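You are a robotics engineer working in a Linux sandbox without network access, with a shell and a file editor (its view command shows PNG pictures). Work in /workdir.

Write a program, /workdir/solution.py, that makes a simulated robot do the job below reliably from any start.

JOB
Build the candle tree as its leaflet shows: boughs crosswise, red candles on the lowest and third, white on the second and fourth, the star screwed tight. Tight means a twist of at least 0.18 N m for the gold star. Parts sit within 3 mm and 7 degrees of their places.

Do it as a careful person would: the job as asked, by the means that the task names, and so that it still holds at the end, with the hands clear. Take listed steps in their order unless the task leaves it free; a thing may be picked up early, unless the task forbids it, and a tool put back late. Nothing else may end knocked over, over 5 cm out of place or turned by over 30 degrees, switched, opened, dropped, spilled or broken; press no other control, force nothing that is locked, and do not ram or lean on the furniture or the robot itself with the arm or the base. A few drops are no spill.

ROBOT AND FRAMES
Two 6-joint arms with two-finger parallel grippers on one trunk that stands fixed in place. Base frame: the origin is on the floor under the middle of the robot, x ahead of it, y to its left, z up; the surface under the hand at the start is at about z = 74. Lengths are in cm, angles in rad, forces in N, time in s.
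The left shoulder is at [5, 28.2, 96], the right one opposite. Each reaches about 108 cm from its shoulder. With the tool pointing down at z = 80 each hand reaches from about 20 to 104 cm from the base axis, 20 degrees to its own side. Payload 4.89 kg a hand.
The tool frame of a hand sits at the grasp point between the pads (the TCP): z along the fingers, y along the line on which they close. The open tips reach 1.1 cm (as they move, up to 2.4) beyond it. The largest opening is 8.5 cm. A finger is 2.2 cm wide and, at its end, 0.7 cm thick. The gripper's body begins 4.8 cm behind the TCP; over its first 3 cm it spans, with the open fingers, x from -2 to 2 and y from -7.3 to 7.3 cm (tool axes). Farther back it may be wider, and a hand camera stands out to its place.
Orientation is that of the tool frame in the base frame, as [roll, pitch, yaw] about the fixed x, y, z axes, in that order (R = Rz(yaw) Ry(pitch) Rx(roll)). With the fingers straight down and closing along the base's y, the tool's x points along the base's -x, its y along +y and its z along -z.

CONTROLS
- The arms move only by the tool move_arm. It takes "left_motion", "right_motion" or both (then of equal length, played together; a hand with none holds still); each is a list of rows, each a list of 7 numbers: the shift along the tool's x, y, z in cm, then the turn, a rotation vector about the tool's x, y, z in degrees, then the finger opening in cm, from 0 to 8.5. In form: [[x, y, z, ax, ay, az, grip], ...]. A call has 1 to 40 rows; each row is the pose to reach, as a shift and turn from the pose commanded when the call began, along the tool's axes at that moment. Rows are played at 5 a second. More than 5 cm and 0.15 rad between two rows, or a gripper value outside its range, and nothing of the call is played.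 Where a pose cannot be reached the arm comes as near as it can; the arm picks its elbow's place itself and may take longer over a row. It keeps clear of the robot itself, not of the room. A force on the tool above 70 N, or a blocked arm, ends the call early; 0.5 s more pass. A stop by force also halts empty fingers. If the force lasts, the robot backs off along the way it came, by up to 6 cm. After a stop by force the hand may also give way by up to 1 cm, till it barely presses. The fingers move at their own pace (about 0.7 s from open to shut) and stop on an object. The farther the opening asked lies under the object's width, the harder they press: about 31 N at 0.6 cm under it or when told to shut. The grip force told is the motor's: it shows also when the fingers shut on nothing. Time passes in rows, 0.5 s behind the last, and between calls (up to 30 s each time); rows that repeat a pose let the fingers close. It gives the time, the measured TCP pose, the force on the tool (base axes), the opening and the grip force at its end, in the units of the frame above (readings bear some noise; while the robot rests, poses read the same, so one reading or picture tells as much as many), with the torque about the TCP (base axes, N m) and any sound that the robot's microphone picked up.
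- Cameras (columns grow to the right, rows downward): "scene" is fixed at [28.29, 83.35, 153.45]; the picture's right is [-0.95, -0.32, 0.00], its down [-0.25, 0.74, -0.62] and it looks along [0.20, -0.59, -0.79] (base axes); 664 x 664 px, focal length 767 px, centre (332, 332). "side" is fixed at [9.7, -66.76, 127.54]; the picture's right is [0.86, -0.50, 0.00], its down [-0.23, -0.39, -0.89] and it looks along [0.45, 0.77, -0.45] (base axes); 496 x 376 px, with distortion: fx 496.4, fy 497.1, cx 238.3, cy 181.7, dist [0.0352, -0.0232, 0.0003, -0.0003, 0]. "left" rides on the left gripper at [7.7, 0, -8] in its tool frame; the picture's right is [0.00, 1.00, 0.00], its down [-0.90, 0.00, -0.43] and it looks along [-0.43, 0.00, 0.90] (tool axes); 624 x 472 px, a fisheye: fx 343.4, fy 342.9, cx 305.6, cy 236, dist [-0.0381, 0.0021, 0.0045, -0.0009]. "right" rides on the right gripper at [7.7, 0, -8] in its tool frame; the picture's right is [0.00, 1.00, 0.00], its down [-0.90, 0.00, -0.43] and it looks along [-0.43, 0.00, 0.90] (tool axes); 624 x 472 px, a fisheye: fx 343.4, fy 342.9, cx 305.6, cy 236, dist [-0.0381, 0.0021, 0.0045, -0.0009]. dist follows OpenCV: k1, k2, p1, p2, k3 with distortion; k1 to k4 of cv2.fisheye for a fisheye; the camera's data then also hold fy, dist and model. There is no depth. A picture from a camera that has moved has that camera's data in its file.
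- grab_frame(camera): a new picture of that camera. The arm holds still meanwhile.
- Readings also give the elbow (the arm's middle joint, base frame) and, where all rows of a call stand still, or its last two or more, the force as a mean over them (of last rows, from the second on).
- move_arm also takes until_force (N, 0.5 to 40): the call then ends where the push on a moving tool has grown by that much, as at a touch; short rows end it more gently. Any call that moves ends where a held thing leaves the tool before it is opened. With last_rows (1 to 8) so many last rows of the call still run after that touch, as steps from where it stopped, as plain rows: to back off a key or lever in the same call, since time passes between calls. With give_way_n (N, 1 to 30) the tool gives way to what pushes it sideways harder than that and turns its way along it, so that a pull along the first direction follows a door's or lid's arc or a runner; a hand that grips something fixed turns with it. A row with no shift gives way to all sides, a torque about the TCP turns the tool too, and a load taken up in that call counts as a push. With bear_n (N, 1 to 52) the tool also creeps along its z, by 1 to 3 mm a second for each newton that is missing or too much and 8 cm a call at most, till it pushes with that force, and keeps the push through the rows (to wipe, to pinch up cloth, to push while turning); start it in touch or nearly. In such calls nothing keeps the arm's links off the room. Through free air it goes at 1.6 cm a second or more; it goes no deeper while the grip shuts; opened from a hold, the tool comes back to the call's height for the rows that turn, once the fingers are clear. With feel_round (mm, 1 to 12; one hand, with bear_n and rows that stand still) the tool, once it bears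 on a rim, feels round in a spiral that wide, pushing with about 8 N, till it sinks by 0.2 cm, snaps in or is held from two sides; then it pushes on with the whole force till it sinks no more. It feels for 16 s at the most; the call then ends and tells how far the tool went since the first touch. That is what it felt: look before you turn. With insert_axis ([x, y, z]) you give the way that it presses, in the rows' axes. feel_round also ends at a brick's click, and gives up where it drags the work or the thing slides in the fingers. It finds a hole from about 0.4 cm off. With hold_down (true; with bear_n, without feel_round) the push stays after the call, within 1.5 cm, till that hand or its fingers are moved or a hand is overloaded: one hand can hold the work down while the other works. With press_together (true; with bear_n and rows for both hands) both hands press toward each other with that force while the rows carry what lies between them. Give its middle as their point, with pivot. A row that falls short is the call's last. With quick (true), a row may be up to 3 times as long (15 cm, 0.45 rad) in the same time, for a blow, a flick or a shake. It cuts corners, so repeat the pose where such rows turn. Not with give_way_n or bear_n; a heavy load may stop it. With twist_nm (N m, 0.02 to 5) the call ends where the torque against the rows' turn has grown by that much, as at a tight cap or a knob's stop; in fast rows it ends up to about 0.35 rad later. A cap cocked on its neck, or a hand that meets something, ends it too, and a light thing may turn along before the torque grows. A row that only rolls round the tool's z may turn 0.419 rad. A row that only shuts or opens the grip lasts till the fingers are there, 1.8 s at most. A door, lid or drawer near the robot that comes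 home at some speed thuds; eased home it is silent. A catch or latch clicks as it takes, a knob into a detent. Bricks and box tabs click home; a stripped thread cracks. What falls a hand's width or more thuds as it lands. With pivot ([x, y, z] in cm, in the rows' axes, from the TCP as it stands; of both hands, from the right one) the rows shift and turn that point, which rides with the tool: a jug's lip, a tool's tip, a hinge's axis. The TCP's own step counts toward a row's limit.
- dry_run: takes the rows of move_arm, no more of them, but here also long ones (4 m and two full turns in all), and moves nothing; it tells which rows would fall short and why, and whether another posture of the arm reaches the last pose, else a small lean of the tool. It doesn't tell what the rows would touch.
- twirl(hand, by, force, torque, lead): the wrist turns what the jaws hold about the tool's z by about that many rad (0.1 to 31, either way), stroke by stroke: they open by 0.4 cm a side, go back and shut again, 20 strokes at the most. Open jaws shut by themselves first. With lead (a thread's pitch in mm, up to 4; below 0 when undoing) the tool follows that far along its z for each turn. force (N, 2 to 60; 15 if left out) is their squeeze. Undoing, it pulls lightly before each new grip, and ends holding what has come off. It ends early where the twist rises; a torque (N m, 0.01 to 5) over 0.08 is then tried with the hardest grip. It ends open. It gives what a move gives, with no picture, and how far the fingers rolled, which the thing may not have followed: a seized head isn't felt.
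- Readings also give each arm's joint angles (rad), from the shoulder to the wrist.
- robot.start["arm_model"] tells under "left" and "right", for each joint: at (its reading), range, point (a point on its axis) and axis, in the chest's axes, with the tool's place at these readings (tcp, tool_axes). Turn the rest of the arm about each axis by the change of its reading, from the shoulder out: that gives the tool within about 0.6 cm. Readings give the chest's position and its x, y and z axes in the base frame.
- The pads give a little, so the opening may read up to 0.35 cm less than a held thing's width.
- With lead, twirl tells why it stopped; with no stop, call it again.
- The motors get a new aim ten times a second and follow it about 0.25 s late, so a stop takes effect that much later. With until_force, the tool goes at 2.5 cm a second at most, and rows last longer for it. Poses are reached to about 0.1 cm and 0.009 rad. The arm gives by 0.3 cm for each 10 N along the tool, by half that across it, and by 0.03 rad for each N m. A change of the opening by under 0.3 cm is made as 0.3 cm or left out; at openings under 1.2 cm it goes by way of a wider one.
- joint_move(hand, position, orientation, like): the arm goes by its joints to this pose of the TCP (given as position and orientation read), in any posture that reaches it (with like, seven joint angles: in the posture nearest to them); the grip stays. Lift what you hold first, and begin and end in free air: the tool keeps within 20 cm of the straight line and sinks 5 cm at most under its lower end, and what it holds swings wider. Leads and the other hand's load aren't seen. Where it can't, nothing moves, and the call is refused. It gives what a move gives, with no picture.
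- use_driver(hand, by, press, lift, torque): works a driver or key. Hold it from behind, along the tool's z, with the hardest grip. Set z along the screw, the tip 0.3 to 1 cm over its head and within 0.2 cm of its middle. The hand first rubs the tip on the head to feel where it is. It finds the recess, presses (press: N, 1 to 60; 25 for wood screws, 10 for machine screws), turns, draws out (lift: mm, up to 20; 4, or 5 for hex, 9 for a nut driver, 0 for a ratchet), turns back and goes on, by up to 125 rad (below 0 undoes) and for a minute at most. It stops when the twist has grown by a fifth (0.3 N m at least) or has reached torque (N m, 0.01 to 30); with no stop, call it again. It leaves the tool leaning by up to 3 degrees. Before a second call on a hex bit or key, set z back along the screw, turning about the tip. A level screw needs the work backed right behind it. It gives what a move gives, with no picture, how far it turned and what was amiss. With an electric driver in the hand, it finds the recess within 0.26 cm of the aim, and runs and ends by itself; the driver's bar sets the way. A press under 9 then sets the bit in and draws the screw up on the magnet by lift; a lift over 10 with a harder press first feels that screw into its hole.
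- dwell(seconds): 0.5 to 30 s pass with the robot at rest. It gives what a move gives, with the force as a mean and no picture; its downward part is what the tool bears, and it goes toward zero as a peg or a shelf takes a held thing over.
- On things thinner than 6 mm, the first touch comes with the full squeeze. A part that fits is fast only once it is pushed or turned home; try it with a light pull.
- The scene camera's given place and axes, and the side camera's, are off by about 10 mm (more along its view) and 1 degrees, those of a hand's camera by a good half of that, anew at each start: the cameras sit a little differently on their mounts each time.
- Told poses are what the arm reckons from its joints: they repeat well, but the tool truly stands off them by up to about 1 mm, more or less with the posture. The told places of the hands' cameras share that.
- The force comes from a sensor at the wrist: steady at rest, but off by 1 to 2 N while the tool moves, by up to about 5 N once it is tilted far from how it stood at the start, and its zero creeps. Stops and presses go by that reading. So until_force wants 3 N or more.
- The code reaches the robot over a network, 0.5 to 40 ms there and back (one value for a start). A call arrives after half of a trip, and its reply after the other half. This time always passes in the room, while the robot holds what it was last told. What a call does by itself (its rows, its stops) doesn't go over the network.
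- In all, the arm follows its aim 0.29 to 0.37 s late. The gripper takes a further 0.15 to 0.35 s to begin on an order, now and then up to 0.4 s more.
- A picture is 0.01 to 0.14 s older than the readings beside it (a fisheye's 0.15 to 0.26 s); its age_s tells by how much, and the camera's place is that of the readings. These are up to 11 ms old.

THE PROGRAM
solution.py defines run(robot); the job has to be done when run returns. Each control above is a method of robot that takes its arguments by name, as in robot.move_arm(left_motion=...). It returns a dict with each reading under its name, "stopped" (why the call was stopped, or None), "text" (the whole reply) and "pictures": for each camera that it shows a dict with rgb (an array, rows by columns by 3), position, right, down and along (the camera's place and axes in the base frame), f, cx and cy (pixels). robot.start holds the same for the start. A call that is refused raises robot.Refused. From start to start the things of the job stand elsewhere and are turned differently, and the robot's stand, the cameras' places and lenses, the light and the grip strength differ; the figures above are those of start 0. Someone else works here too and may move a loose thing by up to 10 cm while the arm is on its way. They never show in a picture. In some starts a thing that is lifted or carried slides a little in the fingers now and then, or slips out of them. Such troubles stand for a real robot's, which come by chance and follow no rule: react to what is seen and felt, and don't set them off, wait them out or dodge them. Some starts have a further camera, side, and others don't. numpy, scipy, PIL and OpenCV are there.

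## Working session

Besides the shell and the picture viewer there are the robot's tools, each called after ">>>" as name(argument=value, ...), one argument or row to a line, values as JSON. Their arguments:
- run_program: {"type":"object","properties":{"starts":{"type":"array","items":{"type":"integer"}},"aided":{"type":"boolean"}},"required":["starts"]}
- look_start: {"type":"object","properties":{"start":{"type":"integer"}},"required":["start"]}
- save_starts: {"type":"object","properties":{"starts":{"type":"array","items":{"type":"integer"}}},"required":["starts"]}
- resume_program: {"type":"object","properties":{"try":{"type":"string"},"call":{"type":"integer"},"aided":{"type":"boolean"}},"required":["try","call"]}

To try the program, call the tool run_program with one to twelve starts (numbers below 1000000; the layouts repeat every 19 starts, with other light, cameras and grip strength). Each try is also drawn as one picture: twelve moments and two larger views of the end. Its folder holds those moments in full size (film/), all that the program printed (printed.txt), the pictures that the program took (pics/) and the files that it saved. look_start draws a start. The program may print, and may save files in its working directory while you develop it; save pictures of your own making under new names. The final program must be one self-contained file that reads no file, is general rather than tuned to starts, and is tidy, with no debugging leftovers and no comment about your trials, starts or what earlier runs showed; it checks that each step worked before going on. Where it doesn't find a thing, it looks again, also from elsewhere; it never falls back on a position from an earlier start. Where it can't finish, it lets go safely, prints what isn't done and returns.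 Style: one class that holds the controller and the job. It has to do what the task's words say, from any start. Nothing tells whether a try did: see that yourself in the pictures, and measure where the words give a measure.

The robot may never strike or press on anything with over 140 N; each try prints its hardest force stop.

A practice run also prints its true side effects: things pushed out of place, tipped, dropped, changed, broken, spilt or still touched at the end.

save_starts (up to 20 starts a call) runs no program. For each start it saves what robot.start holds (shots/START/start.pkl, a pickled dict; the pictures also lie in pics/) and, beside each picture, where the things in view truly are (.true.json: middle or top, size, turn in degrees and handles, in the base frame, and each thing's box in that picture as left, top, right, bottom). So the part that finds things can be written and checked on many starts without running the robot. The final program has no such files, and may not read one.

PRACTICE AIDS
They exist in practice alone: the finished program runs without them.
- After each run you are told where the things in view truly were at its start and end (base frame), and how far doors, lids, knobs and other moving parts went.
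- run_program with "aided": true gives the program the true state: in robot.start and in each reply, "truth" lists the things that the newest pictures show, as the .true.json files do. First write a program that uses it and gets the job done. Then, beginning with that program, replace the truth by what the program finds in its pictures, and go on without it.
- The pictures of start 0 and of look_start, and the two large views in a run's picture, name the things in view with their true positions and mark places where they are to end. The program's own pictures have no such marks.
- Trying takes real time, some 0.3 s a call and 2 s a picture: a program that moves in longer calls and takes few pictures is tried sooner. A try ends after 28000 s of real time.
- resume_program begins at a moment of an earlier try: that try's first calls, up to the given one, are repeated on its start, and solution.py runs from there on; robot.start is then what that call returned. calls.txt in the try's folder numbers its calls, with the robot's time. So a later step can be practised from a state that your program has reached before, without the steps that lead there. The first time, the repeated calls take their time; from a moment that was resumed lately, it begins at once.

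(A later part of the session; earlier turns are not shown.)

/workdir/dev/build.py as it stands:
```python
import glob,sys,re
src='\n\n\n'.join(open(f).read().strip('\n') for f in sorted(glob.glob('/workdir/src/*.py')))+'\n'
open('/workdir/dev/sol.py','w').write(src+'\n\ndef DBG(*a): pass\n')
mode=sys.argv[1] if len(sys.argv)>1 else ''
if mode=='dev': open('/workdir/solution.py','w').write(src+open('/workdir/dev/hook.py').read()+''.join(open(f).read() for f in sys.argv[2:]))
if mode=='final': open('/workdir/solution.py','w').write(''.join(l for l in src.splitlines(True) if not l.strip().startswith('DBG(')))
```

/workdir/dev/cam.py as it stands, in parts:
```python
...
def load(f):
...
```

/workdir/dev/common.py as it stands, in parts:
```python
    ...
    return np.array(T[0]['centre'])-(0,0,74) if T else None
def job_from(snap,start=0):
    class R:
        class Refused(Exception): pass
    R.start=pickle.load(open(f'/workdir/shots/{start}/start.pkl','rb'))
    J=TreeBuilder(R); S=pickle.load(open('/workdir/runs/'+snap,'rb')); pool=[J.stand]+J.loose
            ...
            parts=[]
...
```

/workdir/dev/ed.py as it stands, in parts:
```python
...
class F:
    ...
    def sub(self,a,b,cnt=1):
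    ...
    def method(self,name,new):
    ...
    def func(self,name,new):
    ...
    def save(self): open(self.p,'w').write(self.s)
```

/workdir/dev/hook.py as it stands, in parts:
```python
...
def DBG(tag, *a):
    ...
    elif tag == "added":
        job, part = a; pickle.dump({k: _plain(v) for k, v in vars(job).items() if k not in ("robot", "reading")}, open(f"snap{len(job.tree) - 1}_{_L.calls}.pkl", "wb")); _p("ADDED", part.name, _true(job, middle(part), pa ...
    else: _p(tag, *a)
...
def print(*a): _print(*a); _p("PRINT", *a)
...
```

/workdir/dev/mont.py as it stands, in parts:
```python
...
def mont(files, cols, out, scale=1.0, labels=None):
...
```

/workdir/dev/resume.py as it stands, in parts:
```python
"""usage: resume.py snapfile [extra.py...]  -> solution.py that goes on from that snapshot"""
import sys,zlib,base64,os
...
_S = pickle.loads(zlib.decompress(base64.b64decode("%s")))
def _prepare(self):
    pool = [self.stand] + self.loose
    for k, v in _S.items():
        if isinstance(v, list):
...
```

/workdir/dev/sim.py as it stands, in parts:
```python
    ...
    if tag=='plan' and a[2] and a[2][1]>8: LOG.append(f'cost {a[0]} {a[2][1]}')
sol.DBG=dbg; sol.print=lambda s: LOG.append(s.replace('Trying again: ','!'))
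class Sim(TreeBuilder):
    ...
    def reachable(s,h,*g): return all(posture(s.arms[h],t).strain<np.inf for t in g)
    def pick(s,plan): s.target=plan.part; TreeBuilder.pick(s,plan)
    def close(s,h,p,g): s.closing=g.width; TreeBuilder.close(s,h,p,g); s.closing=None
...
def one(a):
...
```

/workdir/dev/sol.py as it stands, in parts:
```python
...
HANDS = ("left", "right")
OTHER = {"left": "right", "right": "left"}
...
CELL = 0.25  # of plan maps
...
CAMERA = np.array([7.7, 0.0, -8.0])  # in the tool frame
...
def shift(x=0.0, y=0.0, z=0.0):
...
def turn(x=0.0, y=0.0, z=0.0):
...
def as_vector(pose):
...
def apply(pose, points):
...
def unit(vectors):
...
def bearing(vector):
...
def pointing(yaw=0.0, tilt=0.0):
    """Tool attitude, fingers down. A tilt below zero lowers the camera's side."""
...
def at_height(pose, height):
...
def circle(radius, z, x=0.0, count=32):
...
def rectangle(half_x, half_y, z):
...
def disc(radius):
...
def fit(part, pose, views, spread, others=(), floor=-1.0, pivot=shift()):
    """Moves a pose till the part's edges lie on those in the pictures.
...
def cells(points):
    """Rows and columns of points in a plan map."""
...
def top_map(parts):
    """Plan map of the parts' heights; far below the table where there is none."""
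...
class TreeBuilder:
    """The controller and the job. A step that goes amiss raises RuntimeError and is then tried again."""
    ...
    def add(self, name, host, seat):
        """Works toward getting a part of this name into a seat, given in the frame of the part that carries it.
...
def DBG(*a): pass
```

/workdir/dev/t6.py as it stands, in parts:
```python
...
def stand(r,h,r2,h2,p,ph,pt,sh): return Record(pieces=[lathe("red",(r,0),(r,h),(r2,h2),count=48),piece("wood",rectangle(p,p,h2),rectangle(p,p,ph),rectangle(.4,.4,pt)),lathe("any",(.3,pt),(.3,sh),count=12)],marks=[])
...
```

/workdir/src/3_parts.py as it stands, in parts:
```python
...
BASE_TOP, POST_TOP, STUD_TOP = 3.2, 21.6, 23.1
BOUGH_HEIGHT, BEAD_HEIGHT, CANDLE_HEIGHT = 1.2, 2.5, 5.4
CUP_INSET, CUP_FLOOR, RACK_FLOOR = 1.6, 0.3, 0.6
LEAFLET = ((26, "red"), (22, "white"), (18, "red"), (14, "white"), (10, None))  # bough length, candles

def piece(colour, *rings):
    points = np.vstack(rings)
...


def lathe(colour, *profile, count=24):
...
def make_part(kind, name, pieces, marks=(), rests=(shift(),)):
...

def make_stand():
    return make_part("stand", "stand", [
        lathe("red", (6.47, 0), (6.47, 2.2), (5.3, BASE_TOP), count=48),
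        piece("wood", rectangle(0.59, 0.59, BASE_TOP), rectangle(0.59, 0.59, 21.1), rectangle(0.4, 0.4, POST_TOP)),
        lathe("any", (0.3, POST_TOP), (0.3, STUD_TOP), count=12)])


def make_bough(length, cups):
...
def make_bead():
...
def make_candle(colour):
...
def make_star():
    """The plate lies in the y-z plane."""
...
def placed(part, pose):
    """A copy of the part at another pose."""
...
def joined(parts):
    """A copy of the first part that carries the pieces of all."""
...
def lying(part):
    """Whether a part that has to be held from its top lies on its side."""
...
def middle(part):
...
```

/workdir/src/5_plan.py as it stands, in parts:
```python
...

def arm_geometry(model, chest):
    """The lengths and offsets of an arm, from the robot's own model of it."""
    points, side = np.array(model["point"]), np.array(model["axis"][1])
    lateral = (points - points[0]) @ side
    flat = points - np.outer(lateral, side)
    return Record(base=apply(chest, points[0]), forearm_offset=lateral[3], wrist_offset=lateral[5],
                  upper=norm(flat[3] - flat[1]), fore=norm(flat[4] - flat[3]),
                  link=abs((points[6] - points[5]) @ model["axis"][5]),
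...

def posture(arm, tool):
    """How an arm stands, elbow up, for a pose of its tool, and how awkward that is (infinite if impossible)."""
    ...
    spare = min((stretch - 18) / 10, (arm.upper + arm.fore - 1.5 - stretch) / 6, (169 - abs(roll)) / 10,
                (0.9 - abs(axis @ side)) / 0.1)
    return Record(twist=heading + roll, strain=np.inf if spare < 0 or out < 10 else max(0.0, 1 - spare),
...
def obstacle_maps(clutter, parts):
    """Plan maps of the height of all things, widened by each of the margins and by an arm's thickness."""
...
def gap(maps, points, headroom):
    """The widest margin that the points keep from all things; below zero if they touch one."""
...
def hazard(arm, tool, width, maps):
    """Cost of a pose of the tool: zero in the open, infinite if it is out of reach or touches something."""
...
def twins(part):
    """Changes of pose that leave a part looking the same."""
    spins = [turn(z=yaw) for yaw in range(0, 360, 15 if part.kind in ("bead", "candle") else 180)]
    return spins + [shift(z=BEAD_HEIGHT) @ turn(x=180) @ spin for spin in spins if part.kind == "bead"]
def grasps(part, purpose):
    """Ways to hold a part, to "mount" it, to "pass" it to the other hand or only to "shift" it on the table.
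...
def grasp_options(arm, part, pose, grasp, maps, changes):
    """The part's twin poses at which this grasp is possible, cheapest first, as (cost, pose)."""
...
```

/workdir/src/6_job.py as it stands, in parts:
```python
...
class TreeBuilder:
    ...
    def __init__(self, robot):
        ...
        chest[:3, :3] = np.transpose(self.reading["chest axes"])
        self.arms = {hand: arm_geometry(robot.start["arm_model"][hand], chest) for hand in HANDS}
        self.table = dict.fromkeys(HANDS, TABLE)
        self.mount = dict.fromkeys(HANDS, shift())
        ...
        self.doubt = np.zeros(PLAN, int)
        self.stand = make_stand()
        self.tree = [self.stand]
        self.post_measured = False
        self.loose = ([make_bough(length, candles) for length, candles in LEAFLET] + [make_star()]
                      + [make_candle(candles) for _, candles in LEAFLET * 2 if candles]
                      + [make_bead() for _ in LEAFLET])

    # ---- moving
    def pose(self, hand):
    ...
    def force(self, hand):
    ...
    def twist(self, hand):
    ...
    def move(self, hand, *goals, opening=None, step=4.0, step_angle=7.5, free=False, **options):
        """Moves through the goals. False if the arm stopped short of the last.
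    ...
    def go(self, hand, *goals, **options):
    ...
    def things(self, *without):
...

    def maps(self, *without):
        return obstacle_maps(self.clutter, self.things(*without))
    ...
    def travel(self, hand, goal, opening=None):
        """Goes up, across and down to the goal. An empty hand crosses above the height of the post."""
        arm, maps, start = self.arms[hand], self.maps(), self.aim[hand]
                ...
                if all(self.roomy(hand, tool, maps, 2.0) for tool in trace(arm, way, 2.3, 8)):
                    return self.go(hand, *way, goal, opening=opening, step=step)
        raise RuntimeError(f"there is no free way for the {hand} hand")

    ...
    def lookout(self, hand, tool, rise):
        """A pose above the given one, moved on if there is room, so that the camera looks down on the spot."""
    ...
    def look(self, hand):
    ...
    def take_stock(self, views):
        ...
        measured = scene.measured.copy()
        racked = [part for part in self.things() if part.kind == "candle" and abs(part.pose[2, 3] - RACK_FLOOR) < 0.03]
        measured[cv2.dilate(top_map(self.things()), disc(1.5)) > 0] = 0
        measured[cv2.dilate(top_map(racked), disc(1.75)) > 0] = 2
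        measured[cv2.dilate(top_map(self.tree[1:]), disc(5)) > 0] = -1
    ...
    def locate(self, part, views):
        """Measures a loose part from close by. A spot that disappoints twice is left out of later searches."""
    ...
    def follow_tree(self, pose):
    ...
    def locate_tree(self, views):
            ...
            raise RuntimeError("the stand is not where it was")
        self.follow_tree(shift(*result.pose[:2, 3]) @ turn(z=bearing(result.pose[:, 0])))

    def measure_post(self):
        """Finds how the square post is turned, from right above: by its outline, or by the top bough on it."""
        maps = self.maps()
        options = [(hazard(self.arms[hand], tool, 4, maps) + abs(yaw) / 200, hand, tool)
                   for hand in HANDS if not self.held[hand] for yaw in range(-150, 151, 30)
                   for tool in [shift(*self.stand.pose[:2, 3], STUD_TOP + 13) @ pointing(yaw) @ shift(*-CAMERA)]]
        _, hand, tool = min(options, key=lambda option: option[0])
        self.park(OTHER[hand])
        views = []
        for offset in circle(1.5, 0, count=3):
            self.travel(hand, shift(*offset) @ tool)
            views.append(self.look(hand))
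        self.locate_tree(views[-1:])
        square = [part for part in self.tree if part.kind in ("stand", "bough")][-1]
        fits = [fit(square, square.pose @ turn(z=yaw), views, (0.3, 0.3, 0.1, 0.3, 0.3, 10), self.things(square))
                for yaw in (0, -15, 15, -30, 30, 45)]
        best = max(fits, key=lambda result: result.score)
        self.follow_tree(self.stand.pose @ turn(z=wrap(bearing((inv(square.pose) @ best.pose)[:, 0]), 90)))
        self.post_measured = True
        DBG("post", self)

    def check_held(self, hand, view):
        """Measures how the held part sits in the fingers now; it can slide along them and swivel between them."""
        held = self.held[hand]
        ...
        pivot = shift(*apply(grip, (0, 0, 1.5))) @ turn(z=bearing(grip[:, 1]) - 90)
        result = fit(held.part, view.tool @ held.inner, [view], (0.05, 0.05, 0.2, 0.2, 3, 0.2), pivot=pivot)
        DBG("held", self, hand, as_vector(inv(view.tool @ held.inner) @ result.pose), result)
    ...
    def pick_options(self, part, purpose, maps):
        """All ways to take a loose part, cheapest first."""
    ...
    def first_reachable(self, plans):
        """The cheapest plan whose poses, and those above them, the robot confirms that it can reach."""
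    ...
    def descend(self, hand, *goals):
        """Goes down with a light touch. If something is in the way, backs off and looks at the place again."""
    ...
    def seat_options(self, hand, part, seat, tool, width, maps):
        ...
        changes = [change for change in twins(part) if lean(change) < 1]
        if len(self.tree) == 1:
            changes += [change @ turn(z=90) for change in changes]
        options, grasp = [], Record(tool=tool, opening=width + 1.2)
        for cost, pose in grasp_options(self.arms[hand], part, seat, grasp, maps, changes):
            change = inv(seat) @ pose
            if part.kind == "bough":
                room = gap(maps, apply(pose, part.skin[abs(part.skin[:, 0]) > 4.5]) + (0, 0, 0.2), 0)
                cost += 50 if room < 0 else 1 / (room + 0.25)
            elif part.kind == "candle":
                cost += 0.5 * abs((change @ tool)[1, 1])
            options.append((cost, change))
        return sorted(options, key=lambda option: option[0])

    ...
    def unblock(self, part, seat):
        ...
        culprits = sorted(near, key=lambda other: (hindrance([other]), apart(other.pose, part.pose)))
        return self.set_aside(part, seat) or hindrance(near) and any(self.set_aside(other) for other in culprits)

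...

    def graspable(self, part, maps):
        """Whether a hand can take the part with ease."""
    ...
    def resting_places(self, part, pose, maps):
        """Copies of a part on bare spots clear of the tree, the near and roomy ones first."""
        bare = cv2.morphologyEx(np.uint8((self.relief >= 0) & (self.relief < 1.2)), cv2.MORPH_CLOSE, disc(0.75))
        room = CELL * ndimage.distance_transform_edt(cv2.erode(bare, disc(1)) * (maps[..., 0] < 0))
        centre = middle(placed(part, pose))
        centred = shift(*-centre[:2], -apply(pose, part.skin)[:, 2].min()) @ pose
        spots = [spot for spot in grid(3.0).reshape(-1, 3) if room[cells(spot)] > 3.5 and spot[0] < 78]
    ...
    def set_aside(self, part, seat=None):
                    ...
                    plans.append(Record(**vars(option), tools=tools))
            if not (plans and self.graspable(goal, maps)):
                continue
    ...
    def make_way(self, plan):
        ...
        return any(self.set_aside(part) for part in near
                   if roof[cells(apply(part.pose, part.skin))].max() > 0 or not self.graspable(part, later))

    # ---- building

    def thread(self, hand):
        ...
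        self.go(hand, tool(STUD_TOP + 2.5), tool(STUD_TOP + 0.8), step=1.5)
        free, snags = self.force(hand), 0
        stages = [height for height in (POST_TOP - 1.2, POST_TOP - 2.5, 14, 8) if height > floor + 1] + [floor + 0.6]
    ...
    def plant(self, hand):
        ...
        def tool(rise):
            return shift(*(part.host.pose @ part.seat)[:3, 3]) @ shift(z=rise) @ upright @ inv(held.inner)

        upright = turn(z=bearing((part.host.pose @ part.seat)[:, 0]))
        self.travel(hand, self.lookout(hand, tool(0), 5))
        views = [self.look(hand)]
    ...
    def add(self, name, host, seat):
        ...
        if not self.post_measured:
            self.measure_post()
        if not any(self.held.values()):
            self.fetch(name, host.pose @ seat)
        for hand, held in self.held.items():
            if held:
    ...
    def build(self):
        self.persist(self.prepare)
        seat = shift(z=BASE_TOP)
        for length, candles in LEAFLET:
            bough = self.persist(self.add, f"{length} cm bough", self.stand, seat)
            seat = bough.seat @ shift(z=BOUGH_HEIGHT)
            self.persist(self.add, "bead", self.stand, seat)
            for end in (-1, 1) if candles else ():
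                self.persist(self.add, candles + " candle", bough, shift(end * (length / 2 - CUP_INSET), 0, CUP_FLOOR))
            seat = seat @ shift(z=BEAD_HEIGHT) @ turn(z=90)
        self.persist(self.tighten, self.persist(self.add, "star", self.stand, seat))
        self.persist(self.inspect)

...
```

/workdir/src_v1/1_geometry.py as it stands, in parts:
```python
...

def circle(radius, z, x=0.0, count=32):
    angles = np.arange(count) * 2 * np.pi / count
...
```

```bash
cd /workdir && cat > dev/e.py <<'E'
from ed import F
f=F('3_parts.py')
f.func('make_stand','''
def make_stand():
    post = [rectangle(*halves, z) for half, z in ((0.62, BASE_TOP), (0.62, 21.1), (0.4, POST_TOP))
            for halves in ((half, 0.8 * half), (0.8 * half, half))]
    return make_part("stand", "stand", [lathe("red", (6.47, 0), (6.47, 2.2), (5.3, BASE_TOP), count=48),
                                        piece("wood", *post), lathe("any", (0.27, POST_TOP), (0.27, STUD_TOP), count=12)])
''')
f.sub('''def piece(colour, *rings):''','''def bough_seat(level):
    """On the stand; each bough lies across the one below."""
    return shift(z=BASE_TOP + level * (BOUGH_HEIGHT + BEAD_HEIGHT)) @ turn(z=90 * level)


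def cup_seats(bough):
    return [shift(end * (bough.length / 2 - CUP_INSET), 0, CUP_FLOOR) for end in (-1, 1)]


def piece(colour, *rings):''')
f.save()

f=F('5_plan.py')
f.sub('''15 if part.kind in ("bead", "candle") else 180)]''','''{"bead": 15, "candle": 15, "stand": 90}.get(part.kind, 180))]''')
f.sub('''    elif part.kind == "candle":
        width, ways = 1.3''','''    elif part.kind == "stand":
        width, ways = 1.2, [(z / 10, shift(z=z) @ pointing(0, -40) @ shift(z=-1.2)) for z in (6, 9, 12)]
    elif part.kind == "candle":
        width, ways = 1.3''')
f.save()

f=F('6_job.py')
f.sub('''                    return self.go(hand, *way, goal, opening=opening, step=step)
''','''                    if opening not in (None, self.opening[hand]) and way[0] is not start:
                        self.go(hand, way.pop(0), step=step)
                    return self.go(hand, *way, goal, opening=opening, step=step)
''')
f.sub("An empty hand crosses above the height of the post.","An empty hand crosses, and sets its fingers, above the post's height.")
f.method('measure_post','''
    def measure_post(self):
        """Finds how the square post is turned, from right above: by its outline, or by the boughs on it."""
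        maps, whole = self.maps(), joined(self.tree)
        options = [(hazard(self.arms[hand], tool, 4, maps) + abs(yaw) / 200, hand, tool)
                   for hand in HANDS if not self.held[hand] for yaw in range(-150, 151, 30)
                   for tool in [shift(*self.stand.pose[:2, 3], STUD_TOP + 10) @ pointing(yaw) @ shift(*-CAMERA)]]
        _, hand, tool = min(options, key=lambda option: option[0])
        self.park(OTHER[hand])
        self.travel(hand, shift(z=5) @ tool)
        before = self.stand.pose
        self.locate_tree([self.look(hand)])
        views = []
        for offset in circle(1.2, 0, count=3):
            self.go(hand, shift(*offset) @ self.stand.pose @ inv(before) @ tool)
            views.append(self.look(hand))
        spread = (0.3, 0.3, 0.1, 0.3, 0.3, 40)
        best = max((fit(whole, self.stand.pose @ turn(z=yaw), views, spread) for yaw in range(-75, 91, 15)),
                   key=lambda result: result.score)
        self.follow_tree(shift(*self.stand.pose[:2, 3]) @ turn(z=bearing(fit(whole, best.pose, views, spread).pose[:, 0])))
        self.post_measured = True
        DBG("post", self)
''')
f.sub("[view], (0.05, 0.05, 0.2, 0.2, 3, 0.2), pivot=pivot)","[view], (0.05, 0.05, 0.2, 0.2, 3, 0.2), self.things(), pivot=pivot)")
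f.method('pick','''
    def take_hold(self, plan):
        """Goes to a part, measures it twice on the way down and closes the fingers on it."""
        hand, part, grasp = plan.hand, plan.part, plan.grasp
        part.pose = plan.pose
        self.travel(hand, self.lookout(hand, part.pose @ grasp.tool, 10), opening=grasp.opening)
        views = [self.look(hand)]
        self.locate(part, views)
        self.go(hand, shift(z=10) @ part.pose @ grasp.tool)
        self.descend(hand, shift(z=4) @ part.pose @ grasp.tool)
        views.append(self.look(hand))
        self.locate(part, views)
        self.descend(hand, shift(z=3) @ part.pose @ grasp.tool, part.pose @ grasp.tool)
        self.close(hand, part, grasp)

    def pick(self, plan):
        """Takes hold of a part and lifts it, first drawing it out if it lies under a bough."""
        self.take_hold(plan)
        tool, roof = self.aim[plan.hand], cv2.dilate(top_map(self.tree[1:]), disc(0.5))
        points = apply(tool @ self.held[plan.hand].inner, plan.part.skin)
        outward, drawn = unit((tool - self.stand.pose)[:3, 3] * (1, 1, 0)), np.array([0, 0, 0.3])
        while (roof[cells(points + drawn)] > points[:, 2].max()).any() and norm(drawn) < 20:
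            drawn += 0.5 * outward
        self.move(plan.hand, *(shift(*drawn) @ shift(z=z) @ tool for z in (0, 3)), step=0.5, until_force=15)
''')
f.sub('''        if len(self.tree) == 1:
            changes += [change @ turn(z=90) for change in changes]
''','')
f.sub('''            if part.kind == "bough":
                room = gap(maps, apply(pose, part.skin[abs(part.skin[:, 0]) > 4.5]) + (0, 0, 0.2), 0)
                cost += 50 if room < 0 else 1 / (room + 0.25)
            elif part.kind == "candle":
                cost += 0.5 * abs((change @ tool)[1, 1])
            options.append((cost, change))
''','''            options.append((cost + 0.5 * (part.kind == "candle") * abs((change @ tool)[1, 1]), change))
''')
f.method('graspable','''
    def effort(self, part, maps):
        """The cost of the easiest grasp of a part."""
        return min((cost for grasp in grasps(part, "pass" if lying(part) else "mount") for hand in HANDS
                    for cost, _ in grasp_options(self.arms[hand], part, part.pose, grasp, maps, twins(part))),
                   default=np.inf)

    def bare_table(self, maps):
        """Plan map of the distance to the nearest thing, edge of the table or place that has not been seen."""
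        bare = cv2.morphologyEx(np.uint8((self.relief >= 0) & (self.relief < 1.2)), cv2.MORPH_CLOSE, disc(0.75))
        return CELL * ndimage.distance_transform_edt(cv2.erode(bare, disc(0.5), borderValue=0) * (maps[..., 0] < 0))
''')
f.sub('''        bare = cv2.morphologyEx(np.uint8((self.relief >= 0) & (self.relief < 1.2)), cv2.MORPH_CLOSE, disc(0.75))
        room = CELL * ndimage.distance_transform_edt(cv2.erode(bare, disc(1)) * (maps[..., 0] < 0))
        centre = middle(placed(part, pose))
''','''        room, centre = self.bare_table(maps), middle(placed(part, pose))
''')
f.sub("if not (plans and self.graspable(goal, maps)):","if not plans or self.effort(goal, maps) > 2:")
f.sub("or not self.graspable(part, later))","or self.effort(part, later) > 2)")
f.sub('''    # ---- building
''','''    def site_cost(self, pose, racked, margin):
        """How awkward the two lowest levels are to build on a stand at this pose; infinite if they don't fit."""
        maps, costs = obstacle_maps(self.clutter, racked + [placed(self.stand, pose)]), []
        for level, model in enumerate(self.boughs[:2]):
            bough = placed(model, pose @ bough_seat(level))
            if gap(maps, apply(bough.pose, bough.skin[abs(bough.skin[:, 0]) > 7]), 0) < margin:
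                return np.inf
            parts = [bough] + [placed(self.candles[0], bough.pose @ seat) for seat in cup_seats(bough)]
            costs += [self.effort(part, maps) for part in parts]
        return sum(costs) if max(costs) < 6 - margin else np.inf

    def settle_stand(self):
        """Chooses the way that the lowest bough will point. If neither has room, slides the stand and gives False."""
        racked, here = self.racked(), self.stand.pose
        costs = [self.site_cost(here @ turn(z=yaw), racked, 0.5) for yaw in (0, 90)]
        DBG("site", costs)
        if min(costs) < np.inf:
            self.stand.pose = here @ turn(z=90 * np.argmin(costs))
            return True
        maps, fixed = self.maps(self.stand), obstacle_maps(self.clutter, racked)
        room, options = self.bare_table(fixed), self.pick_options(self.stand, "shift", maps)
        for offset in np.vstack([circle(distance, 0, count=16) for distance in (2.5, 4.5, 7, 10, 14)]):
            goal = shift(*offset) @ here
            clear = room[cells(here[:3, 3] + np.outer(np.linspace(0, 1, 9), offset))]
            if (clear[-1] < 7 or clear.min() < min(clear[0] - CELL, 7)
                    or all(self.site_cost(goal @ turn(z=yaw), racked, 1.25) == np.inf for yaw in (0, 90))):
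                continue
            track = top_map([placed(self.stand, shift(*offset * share) @ here) for share in (0.25, 0.5, 0.75, 1)])
            track = cv2.dilate(track, disc(0.5))
            hit = [part for part in self.things(self.stand) if track[cells(apply(part.pose, part.skin))].max() > 0]
            if any(self.set_aside(part) for part in hit):
                return False
            plan = not hit and self.first_reachable(self.carry_plans(options, goal, maps, 3))
            if plan:
                DBG("aside", "stand", goal[:3, 3], plan.cost)
                self.post_measured = False
                self.take_hold(plan)
                tools = [shift(*offset * share) @ shift(z=z) @ self.aim[plan.hand]
                         for share, z in ((0, 0.6), (1, 0.6), (1, 0))]
                self.move(plan.hand, *tools, step=0.3, until_force=30)
                self.release(plan.hand, 2)
                self.stand.pose = shift(*self.stand.pose[:2, 3])
                return False
        raise RuntimeError("the stand has no room for the boughs")

    # ---- building
''')
f.method('set_aside','''
    def carry_plans(self, options, goal, maps, limit):
        """Those ways to take a part that also let the hand put it down at the goal, at a cost under the limit."""
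        plans = []
        for option in options:
            tool = option.pose @ option.grasp.tool
            tools = [tool, goal @ inv(option.part.pose) @ tool]
            if hazard(self.arms[option.hand], tools[1], option.grasp.opening, maps) < limit:
                plans.append(Record(**vars(option), tools=tools))
        return plans

    def set_aside(self, part, seat=None):
        """Moves a part to where it is easy to take, and to bring to the seat if one is given. False if it can't."""
        maps = self.maps(part)
        options = self.pick_options(part, "shift", maps)[:8]
        for goal in itertools.islice(self.resting_places(part, part.pose, maps), 150 if options else 0):
            plans = self.carry_plans(options, goal.pose, maps, 0.6)
            if not plans or self.effort(goal, maps) > 2:
                continue
            plan = (seat is None or lying(part) or self.mount_plans(goal, seat, maps)) and self.first_reachable(plans)
            if plan:
                DBG("aside", part.name, middle(goal), round(plan.cost, 2))
                self.pick(plan)
                self.set_down(plan.hand, plan.tools[1])
                return True
        return False
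''')
f.sub('''        racked = [part for part in self.things() if part.kind == "candle" and abs(part.pose[2, 3] - RACK_FLOOR) < 0.03]
''','')
f.sub("cv2.dilate(top_map(racked), disc(1.75))","cv2.dilate(top_map(self.racked()), disc(1.75))")
f.sub('''    def maps(self, *without):''','''    def racked(self):
        return [part for part in self.things() if part.kind == "candle" and abs(part.pose[2, 3] - RACK_FLOOR) < 0.03]

    def maps(self, *without):''')
f.sub('''        self.loose = ([make_bough(length, candles) for length, candles in LEAFLET] + [make_star()]
                      + [make_candle(candles) for _, candles in LEAFLET * 2 if candles]
                      + [make_bead() for _ in LEAFLET])
''','''        self.boughs = [make_bough(length, colour) for length, colour in LEAFLET]
        self.candles = [make_candle(colour) for _, colour in LEAFLET * 2 if colour]
        self.loose = self.boughs + [make_star()] + self.candles + [make_bead() for _ in LEAFLET]
''')
f.sub('''            self.measure_post()
        if not any''','''            self.measure_post()
        if len(self.tree) == 1 and not any(self.held.values()) and not self.settle_stand():
            return None
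        if not any''')
f.sub('''        seat = shift(z=BASE_TOP)
        for length, candles in LEAFLET:
            bough = self.persist(self.add, f"{length} cm bough", self.stand, seat)
            seat = bough.seat @ shift(z=BOUGH_HEIGHT)
            self.persist(self.add, "bead", self.stand, seat)
            for end in (-1, 1) if candles else ():
                self.persist(self.add, candles + " candle", bough, shift(end * (length / 2 - CUP_INSET), 0, CUP_FLOOR))
            seat = seat @ shift(z=BEAD_HEIGHT) @ turn(z=90)
        self.persist(self.tighten, self.persist(self.add, "star", self.stand, seat))
''','''        for level, (bough, (_, colour)) in enumerate(zip(self.boughs, LEAFLET)):
            self.persist(self.add, bough.name, self.stand, bough_seat(level))
            self.persist(self.add, "bead", self.stand, bough_seat(level) @ shift(z=BOUGH_HEIGHT))
            for seat in cup_seats(bough) if colour else ():
                self.persist(self.add, colour + " candle", bough, seat)
        self.persist(self.tighten, self.persist(self.add, "star", self.stand, bough_seat(len(LEAFLET))))
''')
old=f.s[f.s.index("        free, snags = self.force(hand), 0"):f.s.index("            self.post_measured = False\n            self.go(hand, tool(STUD_TOP + 2.5), step=0.5)")]
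f.sub(old,'''        free, snags, spins = self.force(hand), 0, iter((-4, 8, -12, 16, -8))
        stages = [height for height in (POST_TOP - 1.2, POST_TOP - 2.5, 14, 8) if height > floor + 1] + [floor + 0.6]
        while stages and snags < 5:
            went = self.move(hand, tool(stages[0]), until_force=10, step=0.25 if stages[0] > 18 or snags else 0.5)
            height = (self.pose(hand) @ held.inner)[2, 3]
            if not went:
                self.move(hand, tool(height - 0.2), step=0.1)  # a light press tells which way the post pushes
            push = (self.force(hand) - free)[:2]
            DBG("thread", went, round(height, 2), self.force(hand) - free, offset, self.twist(hand))
            if norm(push) > 1.2:
                offset += min(0.03 * norm(push), 0.08) * unit(push)
            elif not went and part.kind == "bough" and height > POST_TOP - 1.2:
                self.follow_tree(self.stand.pose @ turn(z=next(spins)))
            if went:
                stages.pop(0)
            else:
                snags += 1
                self.go(hand, tool(height + 0.6), step=0.3)
        touched = not stages and not self.move(hand, tool(floor - 0.7), step=0.1, until_force=5)
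        DBG("seated", touched, round((self.pose(hand) @ held.inner)[2, 3] - floor, 2), self.force(hand) - free)
        if not touched:
''')
f.save()
E
cd dev && python e.py && cat > q.py <<'E'
from common import *
J=job_from('016_start2/'+[f for f in os.listdir('../runs/016_start2') if f.startswith('snap12')][0])
p=[p for p in J.loose if p.name.startswith('14')][0]
park=posture(J.arms['left'],shift(44,62,38)@pointing()); L=np.vstack([park.links,np.linspace(park.links[-1],J.arms['left'].base,10)]); print(park.links[-1],J.arms['left'].base)
for pl in sorted(J.mount_plans(p,J.stand.pose@bough_seat(3),J.maps(p)),key=lambda p:p.cost):
    print(pl.hand,round(pl.cost,2),as_vector(pl.tools[0]@inv(pointing())),[round(min(norm(posture(J.arms['right'],at_height(t,z)).links[:,None]-L,axis=2).min() for z in (t[2,3],30)),1) for t in pl.tools],[round(norm((posture(J.arms['right'],t).links-J.arms['left'].base)[:,:2],axis=1).min(),1) for t in pl.tools])
E
python q.py
```

```text
Traceback (most recent call last):
  File "/workdir/dev/q.py", line 2, in <module>
    J=job_from('016_start2/'+[f for f in os.listdir('../runs/016_start2') if f.startswith('snap12')][0])
  File "/workdir/dev/common.py", line 54, in job_from
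    J=TreeBuilder(R); S=pickle.load(open('/workdir/runs/'+snap,'rb')); pool=[J.stand]+J.loose
                        ~~~~~~~~~~~^^^^^^^^^^^^^^^^^^^^^^^^^^^^^^^^^^
AttributeError: Can't get attribute 'Refused' on <module '__main__' from '/workdir/dev/q.py'>
```

```bash
cd /workdir/dev && sed -i 's/if k not in ("robot", "reading")/if k not in ("robot", "reading", "setbacks", "boughs", "candles")/' hook.py && python - <<'E'
s=open('common.py').read()
s=s.replace("def job_from(","class Refused(Exception): pass\ndef job_from(").replace("pool=[J.stand]+J.loose\n","pool=[J.stand]+J.loose; S.pop('setbacks',0)\n")
open('common.py','w').write(s)
s=open('resume.py').read()
s=s.replace("    pool = [self.stand] + self.loose\n","    pool = [self.stand] + self.loose; _S.pop('setbacks', 0)\n")
open('resume.py','w').write(s)
E
python q.py
```

```text
[ 0.67 35.51 63.67] [ 5.99 42.01 22.  ]
right 1.59 [ 33.32  36.47   2.9   -1.14 -20.98  -6.13] [np.float64(19.1), np.float64(51.2)] [np.float64(19.0), np.float64(55.1)]
right 1.64 [ 35.11  36.27   2.9   -1.62 -29.97  -6.05] [np.float64(17.6), np.float64(52.5)] [np.float64(17.5), np.float64(56.0)]
right 2.09 [ 33.32  36.47   2.9   -1.14 -20.98  -6.13] [np.float64(19.1), np.float64(51.2)] [np.float64(19.0), np.float64(55.1)]
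right 2.14 [ 35.11  36.27   2.9   -1.62 -29.97  -6.05] [np.float64(17.6), np.float64(52.5)] [np.float64(17.5), np.float64(56.0)]
right 2.49 [ 33.32  36.47   2.9   -1.14 -20.98  -6.13] [np.float64(19.1), np.float64(26.6)] [np.float64(19.0), np.float64(36.5)]
right 2.6 [ 35.11  36.27   2.9   -1.62 -29.97  -6.05] [np.float64(17.6), np.float64(25.8)] [np.float64(17.5), np.float64(35.5)]
right 2.63 [ 36.2   36.15   2.9   -1.95 -35.96  -5.99] [np.float64(16.6), np.float64(53.3)] [np.float64(16.6), np.float64(56.5)]
right 2.76 [31.53 36.66  2.9  -0.54 -9.99 -6.18] [np.float64(20.2), np.float64(49.0)] [np.float64(21.5), np.float64(53.1)]
right 2.99 [ 33.32  36.47   2.9   -1.14 -20.98  -6.13] [np.float64(19.1), np.float64(26.6)] [np.float64(19.0), np.float64(36.5)]
right 3.07 [31.53 36.66  2.9  -0.54 -9.99 -6.18] [np.float64(20.2), np.float64(28.7)] [np.float64(21.5), np.float64(38.2)]
right 3.1 [ 35.11  36.27   2.9   -1.62 -29.97  -6.05] [np.float64(17.6), np.float64(25.8)] [np.float64(17.5), np.float64(35.5)]
right 3.13 [ 36.2   36.15   2.9   -1.95 -35.96  -5.99] [np.float64(16.6), np.float64(53.3)] [np.float64(16.6), np.float64(56.5)]
right 3.26 [31.53 36.66  2.9  -0.54 -9.99 -6.18] [np.float64(20.2), np.float64(49.0)] [np.float64(21.5), np.float64(53.1)]
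right 3.57 [31.53 36.66  2.9  -0.54 -9.99 -6.18] [np.float64(20.2), np.float64(28.7)] [np.float64(21.5), np.float64(38.2)]
right 5.84 [ 36.2   36.15   2.9   -1.95 -35.96  -5.99] [np.float64(16.6), np.float64(25.5)] [np.float64(16.6), np.float64(34.9)]
right 6.34 [ 36.2   36.15   2.9   -1.95 -35.96  -5.99] [np.float64(16.6), np.float64(25.5)] [np.float64(16.6), np.float64(34.9)]
```

```bash
cd /workdir && cat > dev/e.py <<'E'
from ed import F
f=F('5_plan.py')
f.sub('''def arm_geometry(model, chest):
    """The lengths and offsets of an arm, from the robot's own model of it."""
''','''def arm_geometry(model, other, chest):
    """The lengths and offsets of an arm, and the place of the other, from the robot's own models of them."""
''')
f.sub('''    return Record(base=apply(chest, points[0]), forearm_offset=lateral[3], wrist_offset=lateral[5],
''','''    return Record(base=apply(chest, points[0]), neighbour=apply(chest, other["point"][0]),
                  forearm_offset=lateral[3], wrist_offset=lateral[5],
''')
f.sub('''(0.9 - abs(axis @ side)) / 0.1)''','''(0.9 - abs(axis @ side)) / 0.1, (norm((joints - arm.neighbour)[:, :2], axis=1).min() - 24) / 5)''')
f.save()
f=F('6_job.py')
f.sub('''        self.arms = {hand: arm_geometry(robot.start["arm_model"][hand], chest) for hand in HANDS}
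''','''        models = robot.start["arm_model"]
        self.arms = {hand: arm_geometry(models[hand], models[OTHER[hand]], chest) for hand in HANDS}
''')
f.save()
E
cd dev && python e.py && sed -i "s/S.pop('setbacks',0)/S.pop('setbacks',0); S.pop('arms',0)/" common.py && sed -i "s/_S.pop('setbacks', 0)/_S.pop('setbacks', 0); _S.pop('arms', 0)/" resume.py && sed -i 's/def pick(s,plan): s.target=plan.part; TreeBuilder.pick(s,plan)/def take_hold(s,plan): s.target=plan.part; TreeBuilder.take_hold(s,plan)/' sim.py && sed -i "s/sol.print=lambda s: LOG.append(s.replace('Trying again: ','!'))/sol.print=lambda s,*a: 'is built' in s or LOG.append(s.replace('Trying again: ','!'))/" sim.py && export OMP_NUM_THREADS=1 OPENBLAS_NUM_THREADS=1 && python reg.py 016_start5 016_start9 016_start11 && time python sim.py "[0]" 016_start11 016_start5 016_start9 $(cd ../runs; ls -d 008_start1[568] 015* 011*)
```

```text
016_start9 23 missing [] err 16 0.14
016_start5 23 missing [] err 16 0.21
016_start11 23 missing [] err 16 0.15
016_start11 s0  n=19 rows 2808 cpu 31: aside stand [62.93 14.74]; aside stand [63.89 17.05]
016_start5 s0  n=19 rows 2879 cpu 24: aside 10 cm bough [59. 49.]
016_start9 s0  n=19 rows 2581 cpu 22: 
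008_start15 s0  n=19 rows 2920 cpu 22: aside 18 cm bough [62. 58.]
008_start16 s0  n=19 rows 3057 cpu 27: aside 18 cm bough [35. -8.]; aside bead [ 62. -11.]; aside 14 cm bough [59. 34.]
008_start18 s0  n=19 rows 2852 cpu 32: aside bead [53. 31.]; aside bead [ 47. -11.]
011_start0 s0  n=19 rows 2693 cpu 29: aside star [ 53. -20.]
015_start1 s0  n=19 rows 2896 cpu 27: aside bead [38. -8.]; aside star [74. -8.]
015_start2 s0  n=19 rows 2894 cpu 25: aside 14 cm bough [65. 46.]; aside bead [38. -2.]
015_start3 s0  n=19 rows 2715 cpu 22: aside 18 cm bough [41. 34.]
015_start4 s0  n=19 rows 2934 cpu 31: aside 18 cm bough [50. 46.]; aside stand [54.81 20.34]; aside red candle [68. -5.]
real	2m40.934s
user	4m53.252s
sys	0m0.721s
```

```bash
cd /workdir && cat > dev/e.py <<'E'
from ed import F
f=F('1_geometry.py')
f.sub('''def circle(radius''','''def upright(pose, height=0.0):
    """A pose without its lean, at a height."""
    return shift(*pose[:2, 3], height) @ turn(z=bearing(pose[:, 0]))


def circle(radius''')
f.save()
f=F('6_job.py')
f.sub("self.stand.pose = shift(*self.stand.pose[:2, 3])\n","self.stand.pose = upright(self.stand.pose)\n")
f.sub("self.follow_tree(shift(*result.pose[:2, 3]) @ turn(z=bearing(result.pose[:, 0])))","self.follow_tree(upright(result.pose))")
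f.sub("self.follow_tree(shift(*self.stand.pose[:2, 3]) @ turn(z=bearing(fit(whole, best.pose, views, spread).pose[:, 0])))","self.follow_tree(upright(fit(whole, best.pose, views, spread).pose))")
f.sub('''            return shift(*(part.host.pose @ part.seat)[:3, 3]) @ shift(z=rise) @ upright @ inv(held.inner)

        upright = turn(z=bearing((part.host.pose @ part.seat)[:, 0]))
''','''            cup = part.host.pose @ part.seat
            return upright(cup, cup[2, 3] + rise) @ inv(held.inner)

''')
f.sub("            costs += [self.effort(part, maps) for part in parts]\n","            costs += [self.effort(part, maps) for part in parts]\n        DBG(\"costs\", np.array(costs))\n")
f.save()
E
cd dev && python e.py && cat > q.py <<'E'
from sim import *
sol.DBG=lambda t,*a: print('   ',t,*a) if t in('costs',) else 0
for name in '016_start11 016_start5 016_start9 008_start15 008_start16 008_start18 011_start0 015_start1 015_start2 015_start3 015_start4'.split():
    J=job_from(name+'/snap0.pkl')
    tr=[t for t in json.load(open(glob.glob(f"/workdir/shots/{int(name.split('start')[1])%19}/**/*scene*.true.json",recursive=True)[0]))['things'] if 'stand' in t['name']][0]
    print(name,tr['centre'],tr['yaw'])
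    for q in (0,90): J.site_cost(shift(*J.stand.pose[:3,3])@turn(z=tr['yaw']+q),J.racked(),0.5)
E
python q.py
```

```text
016_start11 [63.8, 12.4, 85.5] 167.0
016_start5 [45.3, 25.1, 85.5] 123.0
    costs [0.91 0.   0.03 0.75 0.   0.  ]
    costs [0.75 0.   0.   0.9  0.1  0.  ]
016_start9 [61.2, 23.1, 85.5] 152.0
    costs [0.75 0.03 0.   0.9  0.   0.  ]
    costs [0.9  0.   0.   0.75 0.   0.03]
008_start15 [34.8, 34.9, 85.5] 155.0
    costs [0.96 0.01 1.13 0.81 0.01 0.03]
    costs [0.81 0.01 0.01 0.96 1.14 0.01]
008_start16 [53.6, 10.6, 85.5] -2.0
    costs [0.7  0.   0.05 0.85 0.05 0.05]
    costs [0.85 0.   0.   0.7  0.   0.  ]
008_start18 [52.8, 8.9, 85.5] 2.0
    costs [0.7  0.   0.   0.85 0.05 0.05]
    costs [0.85 0.   0.   0.7  0.   0.  ]
011_start0 [50.3, 9.1, 85.5] 103.0
    costs [0.83 0.   0.   0.72 0.   0.  ]
    costs [0.72 0.   0.   0.83 0.03 0.03]
015_start1 [45.4, 18.3, 85.5] 96.0
    costs [0.84 0.01 0.01 0.71 0.01 0.01]
    costs [0.71 0.01 0.01 0.84 0.06 0.04]
015_start2 [46.0, 18.0, 85.5] -168.0
    costs [0.72 0.   0.   0.83 0.03 0.03]
    costs [0.87 0.   0.   0.72 0.   0.  ]
015_start3 [51.3, 13.0, 85.5] 138.0
    costs [0.77 0.   0.   0.78 0.   0.  ]
    costs [0.78 0.   0.   0.77 0.   0.  ]
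015_start4 [55.8, 18.0, 85.5] -95.0
```

```bash
cd /workdir && cat > dev/e.py <<'E'
from ed import F
f=F('6_job.py')
f.sub('''            if gap(maps, apply(bough.pose, bough.skin[abs(bough.skin[:, 0]) > 7]), 0) < margin:
                return np.inf
''','''            tips = apply(bough.pose, bough.skin[abs(bough.skin[:, 0]) > 7])
            if gap(maps, tips, 0) < margin or any(norm((tips - middle(candle))[:, :2], axis=1).min() < 1.5 + margin
                                                  for candle in racked):
                return np.inf
''')
f.sub("max(costs) < 6 - margin","max(costs) < 4 - margin")
f.sub("or self.effort(part, later) > 2)","\n                   or self.effort(part, later) > (5 if part.kind == \"candle\" else 2))")
f.s=f.s.replace("> 0 \n","> 0\n")
f.save()
E
cd dev && python e.py && export OMP_NUM_THREADS=1 OPENBLAS_NUM_THREADS=1 && timeout 570 python sim.py "[1,3,5]" 015_start4 016_start11 016_start5 016_start9 $(cd ../runs; ls -d 008_start1[568] 015_start[123] 011*)
```

```text
015_start4 s1 stand->[50.24 18.6 ] n=19 rows 2805 cpu 36: aside 18 cm bough [50. 46.]
015_start4 s3 stand->[47.17 14.52] n=19 rows 2701 cpu 34: 
015_start4 s5 stand->[58.93 18.29] n=19 rows 2789 cpu 34: aside 18 cm bough [50. 46.]; aside stand [58.93 20.79]
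016_start11 s1 stand->[66.27 15.87] n=19 rows 2688 cpu 37: aside stand [64.5  17.64]
016_start11 s3 stand->[62.74 16.03] n=19 rows 2613 cpu 35: 
016_start11 s5 stand->[66.41 14.13] n=19 rows 2875 cpu 39: aside stand [63.22 17.31]; aside 10 cm bough [47. 34.]
016_start5 s1 stand->[50.3  20.52] n=19 rows 2796 cpu 30: aside stand [48.54 22.29]; aside 10 cm bough [59. 49.]
016_start5 s3 stand->[43.56 17.42] n=19 rows 2647 cpu 31: 
016_start5 s5 stand->[49.93 18.66] n=19 rows 2790 cpu 32: 
016_start9 s1 stand->[52.6  20.72] n=19 rows 2931 cpu 30: aside 18 cm bough [77. 49.]; aside bead [50. -2.]; aside 10 cm bough [44. 40.]
016_start9 s3 stand->[61.52 26.53] n=19 rows 2584 cpu 21: 
016_start9 s5 stand->[64.49 26.12] n=19 rows 2686 cpu 25: aside stand [62.72 27.89]; aside 18 cm bough [77. 49.]
008_start15 s1 stand->[32.61 28.07] n=19 rows 2694 cpu 27: 
008_start15 s3 stand->[37.43 31.1 ] n=19 rows 3126 cpu 31: aside 26 cm bough [ 65. -26.]; aside 10 cm bough [59. 55.]; aside 18 cm bough [53. -8.]
008_start15 s5 stand->[32.76 31.88] n=8 rows 1506 cpu 24: aside 26 cm bough [ 65. -26.]; aside 10 cm bough [56. 28.]; aside 18 cm bough [56. 49.]; cost 18 cm bough 9.28; !there is no free way for the right hand.; The job is not done: there is no free way for the right hand. Not on the tree:
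008_start16 s1 stand->[51.42 17.11] n=8 rows 1243 cpu 16: aside 14 cm bough [53. -5.]; !there is no room to handle the 18 cm bough.; The job is not done: there is no room to handle the 18 cm bough. Not on the tree:
008_start16 s3 stand->[54.17 20.36] n=8 rows 1258 cpu 15: aside 14 cm bough [53. -2.]; !there is no room to handle the 18 cm bough.; The job is not done: there is no room to handle the 18 cm bough. Not on the tree:
008_start16 s5 stand->[53.11 20.34] n=8 rows 1265 cpu 16: aside 14 cm bough [53. -2.]; !there is no room to handle the 18 cm bough.; The job is not done: there is no room to handle the 18 cm bough. Not on the tree:
008_start18 s1 stand->[55.22  6.39] n=19 rows 2583 cpu 28: 
008_start18 s3 stand->[60.78  6.7 ] n=19 rows 2784 cpu 31: aside stand [59.82  9.01]; aside bead [53. 31.]
008_start18 s5 stand->[57.3   4.25] n=19 rows 2689 cpu 28: aside stand [58.26  6.56]
011_start0 s1 stand->[53.94  2.98] n=18 rows 2395 cpu 35: aside bead [ 47. -20.]; !there is no room to handle the star.; The job is not done: there is no room to handle the star. Not on the tree:
011_start0 s3 stand->[46.98  3.1 ] n=19 rows 2914 cpu 39: aside star [65. 19.]; aside bead [ 47. -20.]
011_start0 s5 stand->[42.1   5.53] n=19 rows 2714 cpu 32: aside star [65. 19.]
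015_start1 s1 stand->[41.17 15.6 ] n=19 rows 2839 cpu 32: aside bead [38. -8.]
015_start1 s3 stand->[41.86 20.92] n=19 rows 2927 cpu 27: aside 10 cm bough [56. 43.]; aside bead [38. -8.]
015_start1 s5 stand->[53.31 22.25] n=19 rows 3019 cpu 33: aside 18 cm bough [68. 52.]; aside star [47. -8.]
015_start2 s1 stand->[46.15 21.79] n=19 rows 2999 cpu 27: aside 14 cm bough [65. 46.]
015_start2 s3 stand->[41.9  16.53] n=19 rows 2925 cpu 26: aside 14 cm bough [65. 46.]; OUT left 18 cm bough
015_start2 s5 stand->[49.59 22.36] n=16 rows 2272 cpu 22: aside 14 cm bough [35. 43.]; !there is no room to handle the 10 cm bough.; The job is not done: there is no room to handle the 10 cm bough. Not on the tree:
015_start3 s1 stand->[49.53 17.23] n=19 rows 2871 cpu 24: aside 18 cm bough [77. 40.]
015_start3 s3 stand->[43.11 16.47] n=19 rows 2926 cpu 25: aside 18 cm bough [77. 40.]; aside bead [35. 37.]
015_start3 s5 stand->[47.26 15.51] n=19 rows 2764 cpu 23: aside 18 cm bough [44. 37.]
```

```bash
cd /workdir/dev && cat > q.py <<'E'
from sim import *
import sim
f = lambda H: np.where((H < 0)[..., None], 90, cv2.applyColorMap(np.uint8(np.sqrt(np.clip(H, 0, 30) / 30) * 255), cv2.COLORMAP_TURBO)).astype(np.uint8)
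ims=[]; _sa=TreeBuilder.set_aside; seen=set()
def sa(s,part,seat=None):
    r=_sa(s,part,seat); sim.last=s
    if not r and (part.name,len(s.tree)) not in seen:
        seen.add((part.name,len(s.tree))); m=s.maps(part); O=s.pick_options(part,'shift',m)
        print('   no aside',len(s.tree),part.name,middle(part),len(O),[ (o.hand,round(o.cost,1)) for o in O[:2]],len(list(s.resting_places(part,part.pose,m))))
    return r
TreeBuilder.set_aside=sa
for a in (('008_start16',1),('011_start0',1),('015_start2',5),('008_start15',5)):
    seen.clear(); print(one(a)); ims.append(f(sim.last.maps()[...,0]))
mont(ims,2,'/tmp/a.png')
E
python q.py | cut -c1-200
```

```text
   no aside 1 18 cm bough [64.23 22.1   0.6 ] 0 [] 11
   no aside 2 18 cm bough [64.23 22.1   0.6 ] 0 [] 27
   no aside 3 18 cm bough [64.23 22.1   0.6 ] 0 [] 30
   no aside 4 18 cm bough [64.23 22.1   0.6 ] 0 [] 30
   no aside 5 18 cm bough [64.23 22.1   0.6 ] 0 [] 30
   no aside 6 18 cm bough [64.23 22.1   0.6 ] 0 [] 72
   no aside 7 18 cm bough [64.23 22.1   0.6 ] 0 [] 73
   no aside 8 18 cm bough [64.23 22.1   0.6 ] 0 [] 73
   no aside 9 18 cm bough [64.23 22.1   0.6 ] 0 [] 73
008_start16 s1 stand->[51.42 17.11] n=8 rows 1243 cpu 18: aside 14 cm bough [53. -5.]; !there is no room to handle the 18 cm bough.; The job is not done: there is no room to handle the 18 cm bough. No
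   no aside 1 star [67.28  7.98  1.15] 0 [] 192
   no aside 2 star [67.28  7.98  1.15] 0 [] 285
   no aside 3 star [67.28  7.98  1.15] 0 [] 294
   no aside 4 star [67.28  7.98  1.15] 0 [] 294
   no aside 5 star [67.28  7.98  1.15] 0 [] 294
   no aside 6 star [67.28  7.98  1.15] 0 [] 337
   no aside 7 star [67.28  7.98  1.15] 0 [] 340
   no aside 8 star [67.28  7.98  1.15] 0 [] 340
   no aside 9 star [67.28  7.98  1.15] 0 [] 340
   no aside 10 star [67.28  7.98  1.15] 0 [] 454
   no aside 11 star [67.28  7.98  1.15] 0 [] 517
   no aside 12 star [67.28  7.98  1.15] 0 [] 517
   no aside 13 star [67.28  7.98  1.15] 0 [] 517
   no aside 14 star [67.28  7.98  1.15] 0 [] 674
   no aside 15 star [67.28  7.98  1.15] 0 [] 680
   no aside 16 star [67.28  7.98  1.15] 0 [] 680
   no aside 17 star [67.28  7.98  1.15] 0 [] 680
   no aside 18 star [67.28  7.98  1.15] 0 [] 768
   no aside 19 star [67.28  7.98  1.15] 0 [] 798
011_start0 s1 stand->[53.94  2.98] n=18 rows 2395 cpu 38: aside bead [ 47. -20.]; !there is no room to handle the star.; The job is not done: there is no room to handle the star. Not on the tree:
   no aside 1 10 cm bough [60.77 29.14  0.6 ] 0 [] 294
   no aside 2 10 cm bough [60.77 29.14  0.6 ] 0 [] 319
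   no aside 3 10 cm bough [60.77 29.14  0.6 ] 0 [] 319
   no aside 4 10 cm bough [60.77 29.14  0.6 ] 0 [] 319
   no aside 5 10 cm bough [60.77 29.14  0.6 ] 0 [] 307
   no aside 6 10 cm bough [60.77 29.14  0.6 ] 0 [] 397
   no aside 7 10 cm bough [60.77 29.14  0.6 ] 0 [] 406
   no aside 8 10 cm bough [60.77 29.14  0.6 ] 0 [] 406
   no aside 9 10 cm bough [60.77 29.14  0.6 ] 0 [] 406
   no aside 10 10 cm bough [60.77 29.14  0.6 ] 0 [] 432
   no aside 11 10 cm bough [60.77 29.14  0.6 ] 0 [] 436
   no aside 12 10 cm bough [60.77 29.14  0.6 ] 0 [] 436
   no aside 13 10 cm bough [60.77 29.14  0.6 ] 0 [] 436
   no aside 14 10 cm bough [60.77 29.14  0.6 ] 0 [] 484
   no aside 15 10 cm bough [60.77 29.14  0.6 ] 0 [] 499
   no aside 16 10 cm bough [60.77 29.14  0.6 ] 0 [] 499
   no aside 17 10 cm bough [60.77 29.14  0.6 ] 0 [] 499
015_start2 s5 stand->[49.59 22.36] n=16 rows 2272 cpu 25: aside 14 cm bough [35. 43.]; !there is no room to handle the 10 cm bough.; The job is not done: there is no room to handle the 10 cm bough. No
008_start15 s5 stand->[32.76 31.88] n=8 rows 1506 cpu 23: aside 26 cm bough [ 65. -26.]; aside 10 cm bough [56. 28.]; aside 18 cm bough [56. 49.]; cost 18 cm bough 9.28; !there is no free way for the 
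```

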